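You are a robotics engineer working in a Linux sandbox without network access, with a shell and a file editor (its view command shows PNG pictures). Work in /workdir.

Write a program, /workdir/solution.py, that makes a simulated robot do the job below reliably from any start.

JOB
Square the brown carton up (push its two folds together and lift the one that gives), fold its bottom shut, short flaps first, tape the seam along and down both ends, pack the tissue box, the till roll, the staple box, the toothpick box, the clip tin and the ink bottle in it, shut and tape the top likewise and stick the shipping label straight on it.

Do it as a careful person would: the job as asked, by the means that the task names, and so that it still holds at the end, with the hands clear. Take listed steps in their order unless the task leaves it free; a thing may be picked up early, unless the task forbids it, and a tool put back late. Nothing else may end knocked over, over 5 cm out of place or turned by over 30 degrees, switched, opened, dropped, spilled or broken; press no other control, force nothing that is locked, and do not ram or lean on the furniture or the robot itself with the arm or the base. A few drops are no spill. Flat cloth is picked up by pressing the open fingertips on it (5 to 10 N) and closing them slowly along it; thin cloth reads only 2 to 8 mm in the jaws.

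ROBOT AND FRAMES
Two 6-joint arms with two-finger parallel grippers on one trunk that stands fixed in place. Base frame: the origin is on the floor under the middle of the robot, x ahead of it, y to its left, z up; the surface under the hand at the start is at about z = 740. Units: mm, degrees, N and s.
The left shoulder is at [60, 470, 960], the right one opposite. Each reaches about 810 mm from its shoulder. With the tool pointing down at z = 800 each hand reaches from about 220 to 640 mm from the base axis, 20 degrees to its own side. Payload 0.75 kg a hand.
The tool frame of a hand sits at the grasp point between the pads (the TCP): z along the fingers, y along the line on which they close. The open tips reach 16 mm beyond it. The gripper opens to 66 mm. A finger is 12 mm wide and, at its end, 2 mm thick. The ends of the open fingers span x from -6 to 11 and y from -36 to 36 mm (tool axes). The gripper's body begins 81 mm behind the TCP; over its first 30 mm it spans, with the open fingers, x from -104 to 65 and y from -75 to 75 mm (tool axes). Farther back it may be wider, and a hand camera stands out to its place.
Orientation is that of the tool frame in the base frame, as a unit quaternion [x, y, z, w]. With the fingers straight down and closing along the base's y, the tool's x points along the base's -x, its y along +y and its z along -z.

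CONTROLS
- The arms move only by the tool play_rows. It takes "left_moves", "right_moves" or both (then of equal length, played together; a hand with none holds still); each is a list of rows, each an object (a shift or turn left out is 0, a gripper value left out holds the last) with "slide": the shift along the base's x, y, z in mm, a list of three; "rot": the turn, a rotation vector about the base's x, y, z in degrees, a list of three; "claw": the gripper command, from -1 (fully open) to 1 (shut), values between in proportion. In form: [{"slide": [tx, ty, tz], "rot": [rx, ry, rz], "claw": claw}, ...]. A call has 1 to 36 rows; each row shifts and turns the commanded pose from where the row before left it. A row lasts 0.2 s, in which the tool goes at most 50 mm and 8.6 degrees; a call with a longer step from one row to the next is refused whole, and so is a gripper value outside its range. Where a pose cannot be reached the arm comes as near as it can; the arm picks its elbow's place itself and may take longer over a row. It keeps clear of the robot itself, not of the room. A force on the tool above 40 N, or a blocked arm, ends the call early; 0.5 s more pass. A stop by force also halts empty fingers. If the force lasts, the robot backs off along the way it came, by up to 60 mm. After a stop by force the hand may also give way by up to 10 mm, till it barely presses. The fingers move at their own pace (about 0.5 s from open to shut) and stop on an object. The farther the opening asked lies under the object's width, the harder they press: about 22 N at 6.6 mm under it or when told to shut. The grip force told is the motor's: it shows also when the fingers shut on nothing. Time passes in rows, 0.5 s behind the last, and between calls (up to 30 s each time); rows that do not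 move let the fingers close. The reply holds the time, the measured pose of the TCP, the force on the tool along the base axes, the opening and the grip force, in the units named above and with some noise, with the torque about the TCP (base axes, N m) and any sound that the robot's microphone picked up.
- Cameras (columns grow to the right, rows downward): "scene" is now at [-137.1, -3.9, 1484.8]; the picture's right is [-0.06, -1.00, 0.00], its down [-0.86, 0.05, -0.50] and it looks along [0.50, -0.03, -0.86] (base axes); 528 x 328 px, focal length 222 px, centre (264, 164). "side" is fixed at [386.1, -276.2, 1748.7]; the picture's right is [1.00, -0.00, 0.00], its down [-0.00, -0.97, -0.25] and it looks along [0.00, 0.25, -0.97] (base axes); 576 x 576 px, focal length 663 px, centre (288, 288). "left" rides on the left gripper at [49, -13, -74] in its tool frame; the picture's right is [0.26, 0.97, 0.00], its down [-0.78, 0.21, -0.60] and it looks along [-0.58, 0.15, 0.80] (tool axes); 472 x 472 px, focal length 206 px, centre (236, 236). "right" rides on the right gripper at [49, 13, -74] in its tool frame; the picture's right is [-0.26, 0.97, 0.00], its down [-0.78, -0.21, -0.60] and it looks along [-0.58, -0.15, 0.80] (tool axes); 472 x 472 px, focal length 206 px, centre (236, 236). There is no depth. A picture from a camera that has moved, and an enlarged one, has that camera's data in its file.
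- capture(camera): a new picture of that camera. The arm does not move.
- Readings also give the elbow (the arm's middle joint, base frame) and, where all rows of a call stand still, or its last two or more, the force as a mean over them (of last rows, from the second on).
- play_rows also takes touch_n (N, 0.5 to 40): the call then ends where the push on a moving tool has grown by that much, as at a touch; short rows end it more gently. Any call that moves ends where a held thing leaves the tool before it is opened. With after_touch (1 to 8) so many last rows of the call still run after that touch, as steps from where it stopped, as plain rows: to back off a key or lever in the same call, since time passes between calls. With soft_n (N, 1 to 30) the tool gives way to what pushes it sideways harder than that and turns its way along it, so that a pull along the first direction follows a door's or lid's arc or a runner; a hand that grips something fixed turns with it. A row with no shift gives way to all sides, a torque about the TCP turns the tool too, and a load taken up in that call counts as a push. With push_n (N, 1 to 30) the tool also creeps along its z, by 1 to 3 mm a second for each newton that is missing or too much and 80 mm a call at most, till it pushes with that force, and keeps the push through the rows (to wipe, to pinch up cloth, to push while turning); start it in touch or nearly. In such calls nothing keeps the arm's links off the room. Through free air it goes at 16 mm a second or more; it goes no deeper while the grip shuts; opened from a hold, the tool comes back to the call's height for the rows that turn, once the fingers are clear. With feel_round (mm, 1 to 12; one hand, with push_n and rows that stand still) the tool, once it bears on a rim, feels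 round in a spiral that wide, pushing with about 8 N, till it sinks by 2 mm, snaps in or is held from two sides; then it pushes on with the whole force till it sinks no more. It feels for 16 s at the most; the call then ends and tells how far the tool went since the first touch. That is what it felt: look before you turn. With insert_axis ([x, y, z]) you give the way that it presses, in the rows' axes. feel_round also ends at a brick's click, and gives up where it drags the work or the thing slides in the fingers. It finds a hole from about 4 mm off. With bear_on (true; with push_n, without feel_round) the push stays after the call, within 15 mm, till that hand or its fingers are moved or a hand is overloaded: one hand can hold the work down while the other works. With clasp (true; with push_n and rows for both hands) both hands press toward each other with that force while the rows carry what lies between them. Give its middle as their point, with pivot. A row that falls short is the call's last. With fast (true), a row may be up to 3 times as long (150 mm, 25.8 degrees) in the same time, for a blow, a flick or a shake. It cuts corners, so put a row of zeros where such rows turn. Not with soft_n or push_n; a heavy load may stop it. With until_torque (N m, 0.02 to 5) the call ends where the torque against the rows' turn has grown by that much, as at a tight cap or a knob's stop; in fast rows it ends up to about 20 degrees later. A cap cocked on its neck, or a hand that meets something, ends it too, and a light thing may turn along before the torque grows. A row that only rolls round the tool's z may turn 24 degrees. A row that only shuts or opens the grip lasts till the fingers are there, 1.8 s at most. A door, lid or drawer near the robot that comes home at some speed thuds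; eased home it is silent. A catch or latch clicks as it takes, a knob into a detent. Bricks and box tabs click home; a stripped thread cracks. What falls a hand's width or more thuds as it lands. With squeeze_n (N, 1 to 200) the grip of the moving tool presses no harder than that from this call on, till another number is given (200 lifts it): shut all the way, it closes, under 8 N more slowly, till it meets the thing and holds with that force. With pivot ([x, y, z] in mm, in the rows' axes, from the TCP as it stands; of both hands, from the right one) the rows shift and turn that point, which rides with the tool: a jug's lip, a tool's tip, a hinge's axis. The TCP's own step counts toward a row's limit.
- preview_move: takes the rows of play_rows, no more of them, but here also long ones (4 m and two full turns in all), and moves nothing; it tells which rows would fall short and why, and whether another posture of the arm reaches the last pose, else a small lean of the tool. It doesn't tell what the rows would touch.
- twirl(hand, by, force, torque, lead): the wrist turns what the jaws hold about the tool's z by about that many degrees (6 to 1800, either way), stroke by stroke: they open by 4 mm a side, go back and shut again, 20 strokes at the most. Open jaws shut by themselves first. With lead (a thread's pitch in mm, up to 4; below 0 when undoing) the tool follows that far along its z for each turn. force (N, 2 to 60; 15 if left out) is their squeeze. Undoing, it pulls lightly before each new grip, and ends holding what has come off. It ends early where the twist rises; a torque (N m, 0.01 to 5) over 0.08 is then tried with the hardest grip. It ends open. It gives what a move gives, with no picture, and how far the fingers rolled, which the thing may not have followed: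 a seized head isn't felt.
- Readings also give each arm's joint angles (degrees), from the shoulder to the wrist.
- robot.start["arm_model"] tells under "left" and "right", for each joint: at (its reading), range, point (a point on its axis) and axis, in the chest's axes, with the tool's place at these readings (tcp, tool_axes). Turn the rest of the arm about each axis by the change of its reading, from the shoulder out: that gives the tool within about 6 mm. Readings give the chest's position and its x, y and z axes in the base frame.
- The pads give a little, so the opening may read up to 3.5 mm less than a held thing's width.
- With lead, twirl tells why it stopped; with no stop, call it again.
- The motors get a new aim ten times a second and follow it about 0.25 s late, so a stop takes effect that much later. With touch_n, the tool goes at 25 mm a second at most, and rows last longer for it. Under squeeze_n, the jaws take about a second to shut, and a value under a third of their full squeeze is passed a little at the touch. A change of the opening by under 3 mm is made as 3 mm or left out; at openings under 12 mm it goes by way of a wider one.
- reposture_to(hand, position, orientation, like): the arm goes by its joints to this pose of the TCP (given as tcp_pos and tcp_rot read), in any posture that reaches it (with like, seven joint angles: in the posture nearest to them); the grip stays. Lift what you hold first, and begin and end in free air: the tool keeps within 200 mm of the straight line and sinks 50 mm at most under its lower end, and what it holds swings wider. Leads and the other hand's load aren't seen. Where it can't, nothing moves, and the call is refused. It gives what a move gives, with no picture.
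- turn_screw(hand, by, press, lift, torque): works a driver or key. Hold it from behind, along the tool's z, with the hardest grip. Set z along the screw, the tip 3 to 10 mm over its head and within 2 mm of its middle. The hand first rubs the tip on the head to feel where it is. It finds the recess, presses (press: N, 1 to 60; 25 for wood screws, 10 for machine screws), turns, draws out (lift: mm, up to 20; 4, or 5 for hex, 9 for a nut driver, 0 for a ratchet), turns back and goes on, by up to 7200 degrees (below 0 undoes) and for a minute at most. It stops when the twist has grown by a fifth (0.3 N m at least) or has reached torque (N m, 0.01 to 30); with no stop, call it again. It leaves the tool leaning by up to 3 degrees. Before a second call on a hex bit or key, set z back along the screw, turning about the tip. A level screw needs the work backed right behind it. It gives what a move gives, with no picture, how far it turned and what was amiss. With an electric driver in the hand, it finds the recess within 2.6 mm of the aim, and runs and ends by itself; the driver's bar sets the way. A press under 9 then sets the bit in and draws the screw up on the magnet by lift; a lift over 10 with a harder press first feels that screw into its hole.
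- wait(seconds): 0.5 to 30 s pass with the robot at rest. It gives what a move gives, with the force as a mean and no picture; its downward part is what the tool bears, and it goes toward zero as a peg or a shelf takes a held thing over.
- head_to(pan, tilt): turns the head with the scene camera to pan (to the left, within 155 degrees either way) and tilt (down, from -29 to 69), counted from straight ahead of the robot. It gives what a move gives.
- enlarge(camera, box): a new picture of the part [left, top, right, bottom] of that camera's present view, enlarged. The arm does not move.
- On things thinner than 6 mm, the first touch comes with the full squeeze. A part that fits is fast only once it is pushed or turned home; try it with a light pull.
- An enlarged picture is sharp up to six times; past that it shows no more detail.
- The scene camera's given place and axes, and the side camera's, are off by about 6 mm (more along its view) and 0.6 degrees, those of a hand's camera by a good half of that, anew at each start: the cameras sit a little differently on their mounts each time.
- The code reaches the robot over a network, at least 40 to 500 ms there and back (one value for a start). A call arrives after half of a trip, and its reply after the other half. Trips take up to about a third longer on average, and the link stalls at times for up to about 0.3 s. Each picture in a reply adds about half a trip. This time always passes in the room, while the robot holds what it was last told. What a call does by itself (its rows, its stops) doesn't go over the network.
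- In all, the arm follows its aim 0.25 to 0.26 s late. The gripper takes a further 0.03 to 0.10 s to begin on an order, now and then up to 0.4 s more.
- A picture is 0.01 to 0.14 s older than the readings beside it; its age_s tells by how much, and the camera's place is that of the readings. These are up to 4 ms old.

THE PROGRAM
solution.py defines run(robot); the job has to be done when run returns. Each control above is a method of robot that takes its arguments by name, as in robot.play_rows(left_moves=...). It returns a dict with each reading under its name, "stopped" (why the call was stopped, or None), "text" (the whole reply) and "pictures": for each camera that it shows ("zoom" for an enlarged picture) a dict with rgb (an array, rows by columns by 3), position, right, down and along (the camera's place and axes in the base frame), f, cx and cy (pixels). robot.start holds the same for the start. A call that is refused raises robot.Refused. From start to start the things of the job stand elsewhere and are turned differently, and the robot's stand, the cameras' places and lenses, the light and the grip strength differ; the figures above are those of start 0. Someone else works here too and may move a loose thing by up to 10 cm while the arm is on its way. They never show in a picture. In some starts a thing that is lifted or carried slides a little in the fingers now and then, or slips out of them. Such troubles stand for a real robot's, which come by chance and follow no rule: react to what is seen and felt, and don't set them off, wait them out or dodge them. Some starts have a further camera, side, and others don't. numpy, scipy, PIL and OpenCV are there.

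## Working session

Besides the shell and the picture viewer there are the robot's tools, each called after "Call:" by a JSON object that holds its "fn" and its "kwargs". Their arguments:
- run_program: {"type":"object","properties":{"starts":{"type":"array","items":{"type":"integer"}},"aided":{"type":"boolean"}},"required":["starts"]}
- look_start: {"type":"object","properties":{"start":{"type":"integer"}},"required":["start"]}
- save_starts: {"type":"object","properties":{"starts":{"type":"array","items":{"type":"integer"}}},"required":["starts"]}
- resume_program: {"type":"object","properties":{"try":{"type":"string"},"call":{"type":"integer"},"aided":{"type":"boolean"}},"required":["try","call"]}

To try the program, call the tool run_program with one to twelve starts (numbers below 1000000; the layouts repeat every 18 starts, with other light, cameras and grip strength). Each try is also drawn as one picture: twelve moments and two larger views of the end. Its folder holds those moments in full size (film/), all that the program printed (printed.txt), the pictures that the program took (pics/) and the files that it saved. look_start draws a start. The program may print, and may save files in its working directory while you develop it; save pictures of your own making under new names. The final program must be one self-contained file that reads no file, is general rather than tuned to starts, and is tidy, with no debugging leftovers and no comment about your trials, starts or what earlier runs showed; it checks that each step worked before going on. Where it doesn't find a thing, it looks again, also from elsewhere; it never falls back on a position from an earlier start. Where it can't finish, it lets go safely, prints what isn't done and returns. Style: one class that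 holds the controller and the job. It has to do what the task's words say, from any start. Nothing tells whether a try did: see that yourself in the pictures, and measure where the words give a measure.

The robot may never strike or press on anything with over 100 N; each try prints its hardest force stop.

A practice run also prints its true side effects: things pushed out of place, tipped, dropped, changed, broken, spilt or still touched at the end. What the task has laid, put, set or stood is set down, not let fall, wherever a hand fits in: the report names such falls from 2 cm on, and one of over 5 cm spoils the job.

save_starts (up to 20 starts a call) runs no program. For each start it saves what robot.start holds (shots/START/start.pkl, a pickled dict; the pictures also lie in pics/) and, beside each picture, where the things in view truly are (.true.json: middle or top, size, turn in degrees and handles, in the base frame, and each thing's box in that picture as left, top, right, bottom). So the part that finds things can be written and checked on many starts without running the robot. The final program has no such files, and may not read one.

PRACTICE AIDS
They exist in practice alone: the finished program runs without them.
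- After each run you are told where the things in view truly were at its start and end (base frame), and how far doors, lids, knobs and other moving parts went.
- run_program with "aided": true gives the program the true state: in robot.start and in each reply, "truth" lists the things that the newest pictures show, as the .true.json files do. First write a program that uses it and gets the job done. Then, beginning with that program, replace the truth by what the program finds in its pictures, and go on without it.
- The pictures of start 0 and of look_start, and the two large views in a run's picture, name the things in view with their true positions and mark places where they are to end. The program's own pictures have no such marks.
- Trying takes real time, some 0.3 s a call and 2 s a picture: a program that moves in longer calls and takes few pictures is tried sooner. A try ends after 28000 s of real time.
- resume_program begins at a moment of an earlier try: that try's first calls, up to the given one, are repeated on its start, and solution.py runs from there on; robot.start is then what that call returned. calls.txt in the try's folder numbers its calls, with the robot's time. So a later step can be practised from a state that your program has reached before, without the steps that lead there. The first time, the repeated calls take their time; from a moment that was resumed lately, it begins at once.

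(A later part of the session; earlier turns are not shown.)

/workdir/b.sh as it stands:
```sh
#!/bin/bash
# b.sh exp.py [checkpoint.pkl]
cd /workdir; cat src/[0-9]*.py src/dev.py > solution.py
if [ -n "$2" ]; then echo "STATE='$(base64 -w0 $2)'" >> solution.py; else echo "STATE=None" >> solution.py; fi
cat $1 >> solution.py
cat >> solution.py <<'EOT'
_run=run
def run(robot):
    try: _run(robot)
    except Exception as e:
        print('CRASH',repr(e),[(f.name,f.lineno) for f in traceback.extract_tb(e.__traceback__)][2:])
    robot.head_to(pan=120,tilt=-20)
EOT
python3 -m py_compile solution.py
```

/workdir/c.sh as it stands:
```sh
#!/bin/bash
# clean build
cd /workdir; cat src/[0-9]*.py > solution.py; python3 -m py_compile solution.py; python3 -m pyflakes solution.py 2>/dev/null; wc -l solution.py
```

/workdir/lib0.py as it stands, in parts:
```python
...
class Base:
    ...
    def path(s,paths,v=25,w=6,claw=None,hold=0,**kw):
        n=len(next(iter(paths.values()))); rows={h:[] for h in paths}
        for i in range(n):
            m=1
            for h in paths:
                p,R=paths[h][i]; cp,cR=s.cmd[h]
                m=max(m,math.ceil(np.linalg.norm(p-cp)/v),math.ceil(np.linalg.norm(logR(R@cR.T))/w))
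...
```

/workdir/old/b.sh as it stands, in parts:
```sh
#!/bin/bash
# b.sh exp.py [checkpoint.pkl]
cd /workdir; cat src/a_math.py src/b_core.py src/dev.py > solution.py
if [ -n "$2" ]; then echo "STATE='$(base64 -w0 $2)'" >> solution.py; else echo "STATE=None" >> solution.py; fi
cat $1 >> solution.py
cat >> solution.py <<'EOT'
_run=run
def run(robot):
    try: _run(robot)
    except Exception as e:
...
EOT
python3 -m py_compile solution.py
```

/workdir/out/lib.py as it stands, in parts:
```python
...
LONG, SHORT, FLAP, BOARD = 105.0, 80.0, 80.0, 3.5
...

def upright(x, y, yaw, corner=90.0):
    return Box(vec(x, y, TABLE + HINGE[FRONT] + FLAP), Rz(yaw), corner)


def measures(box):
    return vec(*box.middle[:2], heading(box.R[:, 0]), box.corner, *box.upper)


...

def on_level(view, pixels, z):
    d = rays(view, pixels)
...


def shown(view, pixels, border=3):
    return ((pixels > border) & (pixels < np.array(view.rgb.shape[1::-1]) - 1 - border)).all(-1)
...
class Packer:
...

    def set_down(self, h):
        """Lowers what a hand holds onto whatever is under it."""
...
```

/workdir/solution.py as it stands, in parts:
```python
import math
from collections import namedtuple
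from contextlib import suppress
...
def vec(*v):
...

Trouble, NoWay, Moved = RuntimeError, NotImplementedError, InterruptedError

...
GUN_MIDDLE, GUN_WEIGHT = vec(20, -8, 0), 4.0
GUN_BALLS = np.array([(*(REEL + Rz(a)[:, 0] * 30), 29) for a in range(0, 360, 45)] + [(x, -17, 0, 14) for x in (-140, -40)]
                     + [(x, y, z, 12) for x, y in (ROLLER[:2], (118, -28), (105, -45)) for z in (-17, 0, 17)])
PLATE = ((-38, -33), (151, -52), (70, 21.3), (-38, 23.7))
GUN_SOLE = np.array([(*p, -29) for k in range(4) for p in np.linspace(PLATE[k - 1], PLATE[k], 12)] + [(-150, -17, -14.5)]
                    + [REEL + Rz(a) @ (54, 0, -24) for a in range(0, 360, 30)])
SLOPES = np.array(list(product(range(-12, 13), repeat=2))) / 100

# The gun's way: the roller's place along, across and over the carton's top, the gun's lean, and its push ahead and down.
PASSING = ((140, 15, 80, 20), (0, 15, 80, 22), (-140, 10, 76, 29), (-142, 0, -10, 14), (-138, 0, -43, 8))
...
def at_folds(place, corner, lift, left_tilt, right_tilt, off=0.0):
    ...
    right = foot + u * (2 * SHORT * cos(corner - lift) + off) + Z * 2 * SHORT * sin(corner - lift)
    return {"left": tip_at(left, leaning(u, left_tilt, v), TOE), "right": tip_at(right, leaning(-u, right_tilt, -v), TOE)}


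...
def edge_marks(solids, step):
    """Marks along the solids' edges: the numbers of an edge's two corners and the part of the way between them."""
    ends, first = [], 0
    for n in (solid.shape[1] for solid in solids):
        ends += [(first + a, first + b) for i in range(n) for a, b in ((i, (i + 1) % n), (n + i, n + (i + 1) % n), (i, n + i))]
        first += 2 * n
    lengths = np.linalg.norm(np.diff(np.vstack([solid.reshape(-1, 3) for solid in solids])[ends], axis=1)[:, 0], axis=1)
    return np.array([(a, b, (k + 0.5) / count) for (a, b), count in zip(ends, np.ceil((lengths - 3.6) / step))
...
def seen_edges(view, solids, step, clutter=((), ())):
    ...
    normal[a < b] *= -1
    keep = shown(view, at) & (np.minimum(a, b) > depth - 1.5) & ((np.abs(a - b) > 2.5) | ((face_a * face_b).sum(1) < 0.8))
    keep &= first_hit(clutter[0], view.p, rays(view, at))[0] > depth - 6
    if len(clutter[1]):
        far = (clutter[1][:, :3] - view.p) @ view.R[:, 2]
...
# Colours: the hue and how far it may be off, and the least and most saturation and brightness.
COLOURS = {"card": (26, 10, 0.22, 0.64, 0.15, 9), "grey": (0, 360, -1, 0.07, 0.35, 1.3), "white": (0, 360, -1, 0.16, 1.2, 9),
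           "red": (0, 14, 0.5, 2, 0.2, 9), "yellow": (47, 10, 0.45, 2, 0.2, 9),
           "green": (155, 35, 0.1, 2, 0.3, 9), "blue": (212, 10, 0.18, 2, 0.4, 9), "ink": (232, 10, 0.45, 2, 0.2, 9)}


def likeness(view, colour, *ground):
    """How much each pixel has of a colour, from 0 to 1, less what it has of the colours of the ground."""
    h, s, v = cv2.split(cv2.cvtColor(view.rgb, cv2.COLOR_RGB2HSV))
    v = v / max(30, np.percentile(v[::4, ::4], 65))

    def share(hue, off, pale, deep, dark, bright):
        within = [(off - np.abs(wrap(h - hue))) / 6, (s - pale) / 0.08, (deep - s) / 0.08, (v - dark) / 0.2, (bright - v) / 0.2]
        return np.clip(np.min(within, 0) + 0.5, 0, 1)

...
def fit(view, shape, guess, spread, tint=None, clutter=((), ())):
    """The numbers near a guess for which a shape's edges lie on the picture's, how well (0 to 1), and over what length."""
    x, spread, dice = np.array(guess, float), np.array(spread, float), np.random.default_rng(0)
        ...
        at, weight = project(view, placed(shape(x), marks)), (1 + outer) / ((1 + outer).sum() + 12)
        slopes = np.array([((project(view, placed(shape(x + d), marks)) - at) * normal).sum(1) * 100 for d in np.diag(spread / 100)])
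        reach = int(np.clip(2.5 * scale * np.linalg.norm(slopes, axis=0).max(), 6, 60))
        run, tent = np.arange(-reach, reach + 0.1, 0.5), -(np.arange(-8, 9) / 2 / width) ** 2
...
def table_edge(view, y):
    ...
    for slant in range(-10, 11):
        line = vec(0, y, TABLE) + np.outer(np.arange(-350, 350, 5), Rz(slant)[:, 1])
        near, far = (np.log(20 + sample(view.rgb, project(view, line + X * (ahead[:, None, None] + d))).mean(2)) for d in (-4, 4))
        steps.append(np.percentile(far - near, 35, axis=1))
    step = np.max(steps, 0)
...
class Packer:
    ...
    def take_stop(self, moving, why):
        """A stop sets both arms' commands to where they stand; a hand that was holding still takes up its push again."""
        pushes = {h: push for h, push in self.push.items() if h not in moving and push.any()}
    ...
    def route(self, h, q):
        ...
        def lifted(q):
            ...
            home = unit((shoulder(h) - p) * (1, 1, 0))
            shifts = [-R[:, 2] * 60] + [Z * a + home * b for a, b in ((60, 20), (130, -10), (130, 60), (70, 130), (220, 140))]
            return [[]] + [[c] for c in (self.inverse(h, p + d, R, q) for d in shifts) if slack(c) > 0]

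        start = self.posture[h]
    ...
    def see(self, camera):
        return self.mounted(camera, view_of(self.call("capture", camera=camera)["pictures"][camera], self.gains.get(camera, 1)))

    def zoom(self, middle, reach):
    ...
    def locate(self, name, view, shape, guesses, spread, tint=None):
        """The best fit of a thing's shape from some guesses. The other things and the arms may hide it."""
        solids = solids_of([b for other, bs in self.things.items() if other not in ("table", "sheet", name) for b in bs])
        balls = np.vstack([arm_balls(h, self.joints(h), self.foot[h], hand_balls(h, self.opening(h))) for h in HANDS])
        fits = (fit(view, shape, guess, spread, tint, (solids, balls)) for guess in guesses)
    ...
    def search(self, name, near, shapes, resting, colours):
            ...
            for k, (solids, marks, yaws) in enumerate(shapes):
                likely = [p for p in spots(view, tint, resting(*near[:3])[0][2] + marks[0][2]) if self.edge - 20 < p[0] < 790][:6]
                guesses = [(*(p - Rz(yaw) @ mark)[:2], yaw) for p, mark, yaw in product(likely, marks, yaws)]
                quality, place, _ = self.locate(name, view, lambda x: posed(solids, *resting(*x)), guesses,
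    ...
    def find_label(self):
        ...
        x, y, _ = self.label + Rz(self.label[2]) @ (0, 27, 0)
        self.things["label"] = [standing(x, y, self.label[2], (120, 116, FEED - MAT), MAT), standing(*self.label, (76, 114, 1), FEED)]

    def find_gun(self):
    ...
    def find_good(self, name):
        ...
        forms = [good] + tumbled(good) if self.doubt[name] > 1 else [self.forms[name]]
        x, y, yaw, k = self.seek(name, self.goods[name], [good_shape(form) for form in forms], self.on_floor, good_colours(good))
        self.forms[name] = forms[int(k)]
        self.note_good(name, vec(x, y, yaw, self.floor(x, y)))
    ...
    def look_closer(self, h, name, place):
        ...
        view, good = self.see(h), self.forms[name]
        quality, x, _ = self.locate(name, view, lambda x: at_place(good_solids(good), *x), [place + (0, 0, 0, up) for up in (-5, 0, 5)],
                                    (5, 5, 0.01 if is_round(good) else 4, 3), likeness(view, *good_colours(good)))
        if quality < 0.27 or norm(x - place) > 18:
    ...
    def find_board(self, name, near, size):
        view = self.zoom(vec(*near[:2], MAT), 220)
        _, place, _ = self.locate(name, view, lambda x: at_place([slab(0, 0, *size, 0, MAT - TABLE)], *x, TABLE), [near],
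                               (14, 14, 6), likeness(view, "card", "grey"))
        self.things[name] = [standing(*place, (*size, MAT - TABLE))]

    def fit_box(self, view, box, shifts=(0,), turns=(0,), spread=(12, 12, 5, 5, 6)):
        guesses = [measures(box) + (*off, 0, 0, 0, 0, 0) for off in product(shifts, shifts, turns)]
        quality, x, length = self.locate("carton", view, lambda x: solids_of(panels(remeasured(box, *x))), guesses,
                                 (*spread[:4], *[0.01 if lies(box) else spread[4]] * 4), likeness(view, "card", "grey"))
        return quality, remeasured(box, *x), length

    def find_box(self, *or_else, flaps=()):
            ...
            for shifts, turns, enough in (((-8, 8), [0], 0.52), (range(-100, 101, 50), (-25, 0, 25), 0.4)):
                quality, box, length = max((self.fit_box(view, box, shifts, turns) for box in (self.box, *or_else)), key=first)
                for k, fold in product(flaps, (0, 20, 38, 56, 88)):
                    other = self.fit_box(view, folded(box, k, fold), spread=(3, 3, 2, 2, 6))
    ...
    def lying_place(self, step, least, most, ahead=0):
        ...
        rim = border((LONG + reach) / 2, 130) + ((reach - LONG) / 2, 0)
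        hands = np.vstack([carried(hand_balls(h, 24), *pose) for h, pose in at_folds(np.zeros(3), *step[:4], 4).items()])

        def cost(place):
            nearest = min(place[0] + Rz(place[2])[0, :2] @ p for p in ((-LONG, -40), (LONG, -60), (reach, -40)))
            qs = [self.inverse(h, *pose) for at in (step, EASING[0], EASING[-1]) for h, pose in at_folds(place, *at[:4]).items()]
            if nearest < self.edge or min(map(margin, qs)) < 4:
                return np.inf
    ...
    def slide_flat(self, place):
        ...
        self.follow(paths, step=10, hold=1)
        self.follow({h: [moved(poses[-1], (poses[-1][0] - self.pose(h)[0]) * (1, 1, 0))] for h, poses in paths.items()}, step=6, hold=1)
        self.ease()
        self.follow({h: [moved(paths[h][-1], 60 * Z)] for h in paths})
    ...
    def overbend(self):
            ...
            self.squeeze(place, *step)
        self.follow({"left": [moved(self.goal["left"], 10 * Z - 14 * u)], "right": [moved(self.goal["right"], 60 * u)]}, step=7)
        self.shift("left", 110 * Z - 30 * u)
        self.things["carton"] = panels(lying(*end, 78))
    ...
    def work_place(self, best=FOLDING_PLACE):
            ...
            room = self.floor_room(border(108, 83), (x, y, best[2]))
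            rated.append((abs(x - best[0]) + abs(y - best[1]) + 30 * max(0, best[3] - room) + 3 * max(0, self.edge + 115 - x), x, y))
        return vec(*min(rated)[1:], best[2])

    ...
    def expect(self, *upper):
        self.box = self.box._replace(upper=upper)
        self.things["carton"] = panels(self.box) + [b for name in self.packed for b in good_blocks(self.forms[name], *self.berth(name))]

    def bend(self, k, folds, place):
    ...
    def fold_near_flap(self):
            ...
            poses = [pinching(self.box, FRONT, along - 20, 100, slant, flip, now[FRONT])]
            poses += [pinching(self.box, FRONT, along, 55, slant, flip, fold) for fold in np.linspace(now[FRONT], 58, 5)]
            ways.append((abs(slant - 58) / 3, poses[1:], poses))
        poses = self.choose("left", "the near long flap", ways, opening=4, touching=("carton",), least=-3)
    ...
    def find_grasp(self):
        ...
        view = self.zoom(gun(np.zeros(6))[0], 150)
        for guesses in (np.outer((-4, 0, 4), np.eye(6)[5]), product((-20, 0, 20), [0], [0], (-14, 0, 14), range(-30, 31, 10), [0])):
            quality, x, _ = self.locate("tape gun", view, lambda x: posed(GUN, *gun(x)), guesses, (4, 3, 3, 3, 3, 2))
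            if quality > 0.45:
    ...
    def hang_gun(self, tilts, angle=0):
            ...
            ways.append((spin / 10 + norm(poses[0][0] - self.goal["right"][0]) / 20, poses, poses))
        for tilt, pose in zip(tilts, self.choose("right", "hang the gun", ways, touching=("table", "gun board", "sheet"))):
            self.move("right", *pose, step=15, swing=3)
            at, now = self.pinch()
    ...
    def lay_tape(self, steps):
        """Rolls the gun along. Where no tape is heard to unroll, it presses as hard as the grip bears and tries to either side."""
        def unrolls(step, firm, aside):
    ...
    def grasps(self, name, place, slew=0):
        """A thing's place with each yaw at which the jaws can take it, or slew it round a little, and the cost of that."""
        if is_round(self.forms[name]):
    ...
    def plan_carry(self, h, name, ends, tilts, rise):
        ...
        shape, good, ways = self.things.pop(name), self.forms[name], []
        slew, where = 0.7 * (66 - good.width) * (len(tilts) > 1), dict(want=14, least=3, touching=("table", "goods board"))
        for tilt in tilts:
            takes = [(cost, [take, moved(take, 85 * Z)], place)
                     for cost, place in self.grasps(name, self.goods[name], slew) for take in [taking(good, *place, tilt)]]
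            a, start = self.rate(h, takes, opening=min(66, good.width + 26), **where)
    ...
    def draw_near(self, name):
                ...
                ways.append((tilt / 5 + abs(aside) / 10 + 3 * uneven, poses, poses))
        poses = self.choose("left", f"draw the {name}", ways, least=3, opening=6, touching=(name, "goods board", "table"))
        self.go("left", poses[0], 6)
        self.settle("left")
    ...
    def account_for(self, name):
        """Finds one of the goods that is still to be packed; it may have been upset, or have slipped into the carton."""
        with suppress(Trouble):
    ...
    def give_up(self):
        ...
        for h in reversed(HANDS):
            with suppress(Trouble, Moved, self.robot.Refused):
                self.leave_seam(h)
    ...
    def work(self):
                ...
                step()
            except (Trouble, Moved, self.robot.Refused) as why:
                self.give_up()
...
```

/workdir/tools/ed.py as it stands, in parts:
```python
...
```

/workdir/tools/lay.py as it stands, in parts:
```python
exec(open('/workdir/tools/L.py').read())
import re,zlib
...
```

```bash
cd /workdir; cat > /tmp/tidy.py <<'EOF'
import sys; sys.path.insert(0,'/workdir/tools')
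from ed import *
sub('1_math','import math\n','''"""Squares a flat carton up, shuts and tapes its bottom, packs six goods, shuts and tapes its top and labels it.

The arms and cameras are first calibrated on the flat carton. Things are found by fitting their shapes to the pictures,
and each step is looked at and, where need be, taken again. Units are mm, degrees and N.
"""
import math
''')
sub('1_math','Trouble, NoWay, Moved =','''# Why a step ends early: it has failed; no pose fits (a kind of Trouble); a thing is not where it was, so look again.
Trouble, NoWay, Moved =''')
sub('2_shapes','''for a in range(0, 360, 45)] + [(x, -17, 0, 14) for x in (-140, -40)]
''','''for a in range(0, 360, 45)]
                     + [(x, -17, 0, 14) for x in (-140, -40)]
''')
sub('2_shapes',''' + [(-150, -17, -14.5)]
                    + [REEL''','''
                    + [(-150, -17, -14.5)] + [REEL''')
sub('2_shapes',"the gun's lean, and its push ahead and down.","the gun's lean, its push ahead and down.")
sub('2_shapes','''TOE), "right": tip_at(right''','''TOE),
            "right": tip_at(right''')
sub('2_sight','''    ends, first = [], 0
''','''    ends, base = [], 0
''')
sub('2_sight','''        ends += [(first + a, first + b) for i in range(n) for a, b in ((i, (i + 1) % n), (n + i, n + (i + 1) % n), (i, n + i))]
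        first += 2 * n
''','''        for i in range(n):
            ends += [(base + a, base + b) for a, b in ((i, (i + 1) % n), (n + i, n + (i + 1) % n), (i, n + i))]
        base += 2 * n
''')
sub('2_sight','''depth - 1.5) & ((np.abs(a - b) > 2.5) | ((face_a * face_b).sum(1) < 0.8))
''','''depth - 1.5)
    keep &= (np.abs(a - b) > 2.5) | ((face_a * face_b).sum(1) < 0.8)
''')
cut('2_sight','COLOURS = {','\n\n\ndef likeness','''COLOURS = {"card": (26, 10, 0.22, 0.64, 0.15, 9), "grey": (0, 360, -1, 0.07, 0.35, 1.3),
           "white": (0, 360, -1, 0.16, 1.2, 9), "red": (0, 14, 0.5, 2, 0.2, 9), "yellow": (47, 10, 0.45, 2, 0.2, 9),
           "green": (155, 35, 0.1, 2, 0.3, 9), "blue": (212, 10, 0.18, 2, 0.4, 9), "ink": (232, 10, 0.45, 2, 0.2, 9)}''')
sub('2_sight','''(deep - s) / 0.08, (v - dark)''','''(deep - s) / 0.08,
                  (v - dark)''')
sub('2_sight','''"""The numbers near a guess for which a shape's edges lie on the picture's, how well (0 to 1), and over what length."""''','''"""The numbers near a guess that lay a shape's edges on the picture's, how well (0 to 1), and over what length."""''')
sub('2_sight','''.sum(1) * 100 for d in np.diag''','''.sum(1) * 100
                           for d in np.diag''')
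sub('2_sight','''        line = vec(0, y, TABLE) + np.outer(np.arange(-350, 350, 5), Rz(slant)[:, 1])
        near, far = (np.log(20 + sample(view.rgb, project(view, line + X * (ahead[:, None, None] + d))).mean(2)) for d in (-4, 4))
''','''        lines = vec(0, y, TABLE) + np.outer(np.arange(-350, 350, 5), Rz(slant)[:, 1]) + X * ahead[:, None, None]
        near, far = (np.log(20 + sample(view.rgb, project(view, lines + X * d)).mean(2)) for d in (-4, 4))
''')
sub('3_motion',"a hand that was holding still takes up its push again.","a hand that held still takes up its push again.")
sub('3_motion','''            shifts = [-R[:, 2] * 60] + [Z * a + home * b for a, b in ((60, 20), (130, -10), (130, 60), (70, 130), (220, 140))]
''','''            shifts = [-R[:, 2] * 60]
            shifts += [Z * a + home * b for a, b in ((60, 20), (130, -10), (130, 60), (70, 130), (220, 140))]
''')
sub('4_look','''        return self.mounted(camera, view_of(self.call("capture", camera=camera)["pictures"][camera], self.gains.get(camera, 1)))
''','''        picture = self.call("capture", camera=camera)["pictures"][camera]
        return self.mounted(camera, view_of(picture, self.gains.get(camera, 1)))
''')
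sub('4_look','''        solids = solids_of([b for other, bs in self.things.items() if other not in ("table", "sheet", name) for b in bs])
''','''        solids = solids_of(b for other, bs in self.things.items() if other not in ("table", "sheet", name) for b in bs)
''')
sub('4_look','''                likely = [p for p in spots(view, tint, resting(*near[:3])[0][2] + marks[0][2]) if self.edge - 20 < p[0] < 790][:6]
''','''                level = resting(*near[:3])[0][2] + marks[0][2]
                likely = [p for p in spots(view, tint, level) if self.edge - 20 < p[0] < 790][:6]
''')
sub('4_look','''FEED - MAT), MAT), standing(*self.label''','''FEED - MAT), MAT),
                                standing(*self.label''')
sub('4_look','''        x, y, yaw, k = self.seek(name, self.goods[name], [good_shape(form) for form in forms], self.on_floor, good_colours(good))
''','''        shapes = [good_shape(form) for form in forms]
        x, y, yaw, k = self.seek(name, self.goods[name], shapes, self.on_floor, good_colours(good))
''')
sub('4_look','''        quality, x, _ = self.locate(name, view, lambda x: at_place(good_solids(good), *x), [place + (0, 0, 0, up) for up in (-5, 0, 5)],
''','''        guesses = [place + (0, 0, 0, up) for up in (-5, 0, 5)]
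        quality, x, _ = self.locate(name, view, lambda x: at_place(good_solids(good), *x), guesses,
''')
sub('4_look','''        view = self.zoom(vec(*near[:2], MAT), 220)
        _, place, _ = self.locate(name, view, lambda x: at_place([slab(0, 0, *size, 0, MAT - TABLE)], *x, TABLE), [near],
                               (14, 14, 6), likeness(view, "card", "grey"))
''','''        view, board = self.zoom(vec(*near[:2], MAT), 220), slab(0, 0, *size, 0, MAT - TABLE)
        _, place, _ = self.locate(name, view, lambda x: at_place([board], *x, TABLE), [near], (14, 14, 6),
                                  likeness(view, "card", "grey"))
''')
sub('4_look','''        quality, x, length = self.locate("carton", view, lambda x: solids_of(panels(remeasured(box, *x))), guesses,
                                 (*spread[:4], *[0.01 if lies(box) else spread[4]] * 4), likeness(view, "card", "grey"))
''','''        spread = (*spread[:4], *[0.01 if lies(box) else spread[4]] * 4)
        quality, x, length = self.locate("carton", view, lambda x: solids_of(panels(remeasured(box, *x))), guesses,
                                         spread, likeness(view, "card", "grey"))
''')
sub('4_look','''                quality, box, length = max((self.fit_box(view, box, shifts, turns) for box in (self.box, *or_else)), key=first)
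''','''                fits = [self.fit_box(view, box, shifts, turns) for box in (self.box, *or_else)]
                quality, box, length = max(fits, key=first)
''')
sub('5_square','''        hands = np.vstack([carried(hand_balls(h, 24), *pose) for h, pose in at_folds(np.zeros(3), *step[:4], 4).items()])
''','''        beside = at_folds(np.zeros(3), *step[:4], off=4)
        hands = np.vstack([carried(hand_balls(h, 24), *beside[h]) for h in HANDS])
''')
sub('5_square','''for at in (step, EASING[0], EASING[-1]) for h, pose''','''for at in (step, EASING[0], EASING[-1])
                  for h, pose''')
sub('5_square','''        self.follow({h: [moved(poses[-1], (poses[-1][0] - self.pose(h)[0]) * (1, 1, 0))] for h, poses in paths.items()}, step=6, hold=1)
''','''        behind = {h: (paths[h][-1][0] - self.pose(h)[0]) * (1, 1, 0) for h in paths}
        self.follow({h: [moved(paths[h][-1], behind[h])] for h in paths}, step=6, hold=1)
''')
sub('5_square','''        self.follow({"left": [moved(self.goal["left"], 10 * Z - 14 * u)], "right": [moved(self.goal["right"], 60 * u)]}, step=7)
''','''        self.follow({h: [moved(self.goal[h], by)] for h, by in zip(HANDS, (10 * Z - 14 * u, 60 * u))}, step=7)
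''')
sub('5_square','''            rated.append((abs(x - best[0]) + abs(y - best[1]) + 30 * max(0, best[3] - room) + 3 * max(0, self.edge + 115 - x), x, y))
''','''            cramped = 30 * max(0, best[3] - room) + 3 * max(0, self.edge + 115 - x)
            rated.append((abs(x - best[0]) + abs(y - best[1]) + cramped, x, y))
''')
sub('6_fold','''        self.things["carton"] = panels(self.box) + [b for name in self.packed for b in good_blocks(self.forms[name], *self.berth(name))]
''','''        contents = [b for name in self.packed for b in good_blocks(self.forms[name], *self.berth(name))]
        self.things["carton"] = panels(self.box) + contents
''')
sub('6_fold','''            poses += [pinching(self.box, FRONT, along, 55, slant, flip, fold) for fold in np.linspace(now[FRONT], 58, 5)]
''','''            poses += [pinching(self.box, FRONT, along, 55, slant, flip, f) for f in np.linspace(now[FRONT], 58, 5)]
''')
sub('7_tape','''        for guesses in (np.outer((-4, 0, 4), np.eye(6)[5]), product((-20, 0, 20), [0], [0], (-14, 0, 14), range(-30, 31, 10), [0])):
''','''        slipped = product((-20, 0, 20), [0], [0], (-14, 0, 14), range(-30, 31, 10), [0])
        for guesses in (np.outer((-4, 0, 4), np.eye(6)[5]), slipped):
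''')
sub('7_tape','''        for tilt, pose in zip(tilts, self.choose("right", "hang the gun", ways, touching=("table", "gun board", "sheet"))):
''','''        poses = self.choose("right", "hang the gun", ways, touching=("table", "gun board", "sheet"))
        for tilt, pose in zip(tilts, poses):
''')
sub('7_tape',"Rolls the gun along. Where no tape is heard to unroll, it presses as hard as the grip bears and tries to either side.","Rolls the gun along. Where no tape is heard, it presses as hard as the grip bears and tries either side.")
sub('8_pack',"A thing's place with each yaw at which the jaws can take it, or slew it round a little, and the cost of that.","A thing's place with each yaw at which the jaws can take it, or slew it round a little, and the cost.")
sub('8_pack','''        slew, where = 0.7 * (66 - good.width) * (len(tilts) > 1), dict(want=14, least=3, touching=("table", "goods board"))
''','''        grasps = self.grasps(name, self.goods[name], slew=0.7 * (66 - good.width) * (len(tilts) > 1))
        where = dict(want=14, least=3, touching=("table", "goods board"))
''')
sub('8_pack',"for cost, place in self.grasps(name, self.goods[name], slew) for take","for cost, place in grasps for take")
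sub('8_pack','''least=3, opening=6, touching=(name, "goods board", "table"))''','''least=3, opening=6,
                            touching=(name, "goods board", "table"))''')
sub('8_pack',"Finds one of the goods that is still to be packed; it may have been upset, or have slipped into the carton.","Finds one of the goods that is still to be packed; it may be upset, or have slipped into the carton.")
EOF
python3 /tmp/tidy.py; awk 'length>120{print FILENAME":"FNR": "$0}' src/[0-9]*.py; ./c.sh
python3 - <<'EOF'
import ast,re,collections
s=open('/workdir/solution.py').read(); t=ast.parse(s)
names=collections.Counter(re.findall(r'[A-Za-z_]\w*',s))
for n in ast.walk(t):
    if isinstance(n,ast.FunctionDef) and names[n.name]<2: print('unused def',n.name)
    if isinstance(n,ast.FunctionDef):
        used={m.id for m in ast.walk(n) if isinstance(m,ast.Name) and isinstance(m.ctx,ast.Load)}
        for a in n.args.args:
            if a.arg not in used and a.arg!='self': print('unused arg',n.name,a.arg)
        for m in ast.walk(n):
            if isinstance(m,ast.Name) and isinstance(m.ctx,ast.Store) and m.id not in used and m.id!='_': print('unused var',n.name,m.id)
for n in t.body:
    if isinstance(n,(ast.Assign,)):
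        for m in ast.walk(n.targets[0]):
            if isinstance(m,ast.Name) and names[m.id]<2: print('unused const',m.id)
    if isinstance(n,(ast.Import,ast.ImportFrom)):
        for a in n.names:
            if names[a.asname or a.name]<2: print('unused import',a.name)
EOF
```

```text
2255 solution.py
unused def upright
unused def on_level
unused def __init__
```

```bash
cd /workdir; cat > /tmp/t2.py <<'EOF'
import sys; sys.path.insert(0,'/workdir/tools')
from ed import *
cut('2_shapes','def upright(','def measures','')
cut('2_sight','def on_level(','def shown','')
sub('dev','A=vec\n','''A=vec
def upright(x, y, yaw, corner=90.0): return Box(vec(x, y, TABLE + HINGE[FRONT] + FLAP), Rz(yaw), corner)
def on_level(view, pixels, z):
    d = rays(view, pixels)
    return view.p + d * (z - view.p[2]) / d[..., 2:]
''')
EOF
python3 /tmp/t2.py; ./c.sh; ls runs | tail -25; grep -h CHECKPOINT runs/135_start8[12]/log.txt; cat ck.sh; cat r.sh; cat e.py
```

```text
2246 solution.py
131_start57
131_start70
132_start73
132_start74
132_start75
132_start76
132_start77
132_start78
132_start79
132_start80
132_start81
132_start82
133_start75
134_start75
135_start101
135_start103
135_start75
135_start84
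135_start86
135_start87
135_start88
135_start89
135_start90
135_start93
136_start84
#!/bin/bash
python3 -c "
import pickle
open('/workdir/out/ck.pkl','wb').write(pickle.load(open('/workdir/runs/$1.pkl','rb'))['state'])"
#!/bin/bash
r=$(ls /workdir/runs | tail -1); echo $r; sed 's/  */ /g; s/\[ /[/g' /workdir/runs/$r/log.txt | cut -c1-${2:-200} | tail -${1:-100}
def run(robot):
    b=Dev(robot,STATE)
    b.find_box()
    m=b.things['sheet'][0][1]
    v=b.glance('right',A(m[0]-330,m[1],1020),A(m[0]-60,m[1],880))
    for box in ((116,60,356,300),(136,130,256,250),(226,130,346,250)): b.call('enlarge',camera='right',box=list(box))
    b.park('right')
    b.bare_length()grep: runs/135_start8[12]/log.txt: No such file or directory
```

```bash
cd /workdir; grep -h CHECKPOINT runs/135_start84/log.txt; ls runs/135_start84/ck*; 
cat > e.py <<'EOF'
def run(robot):
    b=Dev(robot,STATE)
    def trial(tag,step,cond):
        f=Dev.go
        def go(s,h,*a,**k):
            f(s,h,*a,**k)
            if cond(s,h): raise Trouble('trial')
        Dev.go=go
        try: step()
        except Trouble as e: print(tag,'raised',e,b.n)
        Dev.go=f
        b.call('capture',camera='scene')
        g=Dev.set_down
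        def sd(s,h):
            try: g(s,h)
            except Exception as e: print('set_down',repr(e)); raise
            s.show('down'); print(s.pose(h)[0]); s.peek('scene',s.pose(h)[0],150)
        Dev.set_down=sd
        b.give_up(); b.show(tag); print(b.posture); b.call('capture',camera='scene')
    trial('good',b.pack,lambda s,h:len(s.held[h]))
EOF
```

```text
CHECKPOINT 64 square_up t=96
CHECKPOINT 139 shut t=266
CHECKPOINT 197 tape t=384
CHECKPOINT 338 turn_over t=617
CHECKPOINT 362 pack t=682
CHECKPOINT 586 shut t=1097
CHECKPOINT 636 tape t=1202
CHECKPOINT 769 label_box t=1430
runs/135_start84/ck_139.pkl
runs/135_start84/ck_197.pkl
runs/135_start84/ck_338.pkl
runs/135_start84/ck_362.pkl
runs/135_start84/ck_586.pkl
runs/135_start84/ck_636.pkl
runs/135_start84/ck_64.pkl
runs/135_start84/ck_769.pkl
```

```bash
cd /workdir; ./b.sh e.py runs/135_start84/ck_362.pkl
```

```text
(no output)
```

Call:
{"fn": "resume_program", "kwargs": {"try": "135_start84", "call": 362, "aided": true}}

```text
start 84: the program ran to its end; ended at 745 s after 34 calls; force stops 0; side effects: none; picture: runs/137_start84/film.png
truly, at the start (base frame, mm): tissue box middle [419.0, 191.0, 768.0], turned 7.0 degrees; brown carton inside top [461.0, -133.0, 823.0], turned -83.0 degrees; till roll middle [437.0, 36.0, 776.0], turned -83.0 degrees; staple box middle [322.0, 180.0, 761.0], turned 7.0 degrees; toothpick box middle [340.0, 25.0, 763.0], turned 7.0 degrees; clip tin middle [331.0, 103.0, 762.0], turned -83.0 degrees; ink bottle middle [428.0, 114.0, 779.0], turned -83.0 degrees; shipping label middle [542.0, 127.0, 823.0], turned -83.0 degrees; brown carton back bottom flap middle [433.0, -298.0, 751.0], turned to 0.0 degrees (shut 90.0, open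 0.0); brown carton front bottom flap middle [415.0, -139.0, 742.0], turned to 0.0 degrees (shut 90.0, open 0.0); brown carton left bottom flap middle [416.0, -113.0, 748.0], turned to 0.0 degrees (shut 90.0, open 0.0); brown carton back wall middle [524.0, -287.0, 751.0], turned to 178.0 degrees (shut 90.0, open 0.0); brown carton left wall middle [502.0, -103.0, 748.0], turned to 2.0 degrees (shut 90.0, open 0.0); brown carton left top flap middle [589.0, -93.0, 748.0], turned to 0.0 degrees (shut 90.0, open 0.0); brown carton back top flap middle [615.0, -277.0, 751.0], turned to 0.0 degrees (shut 90.0, open 0.0); brown carton front top flap middle [596.0, -118.0, 742.0], turned to 0.0 degrees (shut 90.0, open 0.0)
truly, at the end (base frame, mm): brown carton middle [495.0, -281.0, 792.0], turned -95.0 degrees; tissue box middle [419.0, 191.0, 768.0], turned 7.0 degrees; till roll middle [437.0, 36.0, 776.0], turned -83.0 degrees; staple box middle [322.0, 180.0, 761.0], turned 7.0 degrees; toothpick box middle [340.0, 25.0, 763.0], turned 7.0 degrees; clip tin middle [331.0, 103.0, 762.0], turned -83.0 degrees; ink bottle middle [428.0, 114.0, 779.0], turned -83.0 degrees; shipping label middle [542.0, 127.0, 823.0], turned -83.0 degrees; brown carton right top flap middle [404.0, -384.0, 880.0], turned to 0.0 degrees (shut 90.0, open 0.0); brown carton back top flap middle [332.0, -274.0, 884.0], turned to 1.1 degrees (shut 90.0, open 0.0); brown carton right wall middle [404.0, -384.0, 792.0], turned to 87.6 degrees (shut 90.0, open 0.0); red tape gun middle [481.0, -507.0, 777.0], turned -3.0 degrees; brown carton front top flap middle [495.0, -281.0, 884.0], turned to -0.4 degrees (shut 90.0, open 0.0); tape gun board middle [495.0, -507.0, 744.0], turned -93.0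 degrees; brown carton back wall middle [331.0, -274.0, 792.0], turned to 92.4 degrees (shut 90.0, open 0.0); brown carton right bottom flap middle [406.0, -343.0, 746.0], turned to 89.9 degrees (shut 90.0, open 0.0)
truly, parts that move: brown carton back bottom flap turns from 90 (shut) to 0 (open) degrees: 0 at the start, -7.1 to 90.3 on the way, 90.1 at the end; brown carton front bottom flap turns from 90 (shut) to 0 (open) degrees: 0 at the start, -1.5 to 90.3 on the way, 90.2 at the end; brown carton left bottom flap turns from 90 (shut) to 0 (open) degrees: 0 at the start, 0 to 99.8 on the way, 89.9 at the end; brown carton back wall turns from 90 (shut) to 0 (open) degrees: 178 at the start, 45 to 178 on the way, 92.4 at the end; brown carton left wall turns from 90 (shut) to 0 (open) degrees: 2 at the start, 2 to 135 on the way, 87.6 at the end; brown carton left top flap turns from 90 (shut) to 0 (open) degrees: 0 at the start, 0 to 0 on the way, -0 at the end; brown carton back top flap turns from 90 (shut) to 0 (open) degrees: 0 at the start, -0.2 to 4.3 on the way, 1.1 at the end; brown carton front top flap turns from 90 (shut) to 0 (open) degrees: 0 at the start, -4.5 to 3 on the way, -0.4 at the end
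```

```bash
cd /workdir; ./r.sh
```

```text
137_start84
good raised trial 384
[391] down | l e=[1 0 -2] r=0 f=[0 2 6] op=66 | r e=[0 0 2] r=0 f=[0 0 -3] op=36
[334.5 180.5 770.5]
[394] good | l e=[-1 3 1] r=0 f=[-2 0 2] op=66 | r e=[0 0 2] r=0 f=[0 0 -3] op=36
{'left': array([-15., -17., 108., 0., 89., 0.]), 'right': array([-15., -17., 108., 0., 89., 0.])}
```

```bash
cd /workdir; cat > /tmp/t3.py <<'EOF'
import sys; sys.path.insert(0,'/workdir/tools')
from ed import *
sub('9_label','with suppress(Trouble, Moved, self.robot.Refused):','with suppress(Exception):',0)
sub('9_label','except (Trouble, Moved, self.robot.Refused) as why:','except Exception as why:')
EOF
python3 /tmp/t3.py; ./c.sh; cp solution.py old/clean_v1.py
```

```text
2246 solution.py
```

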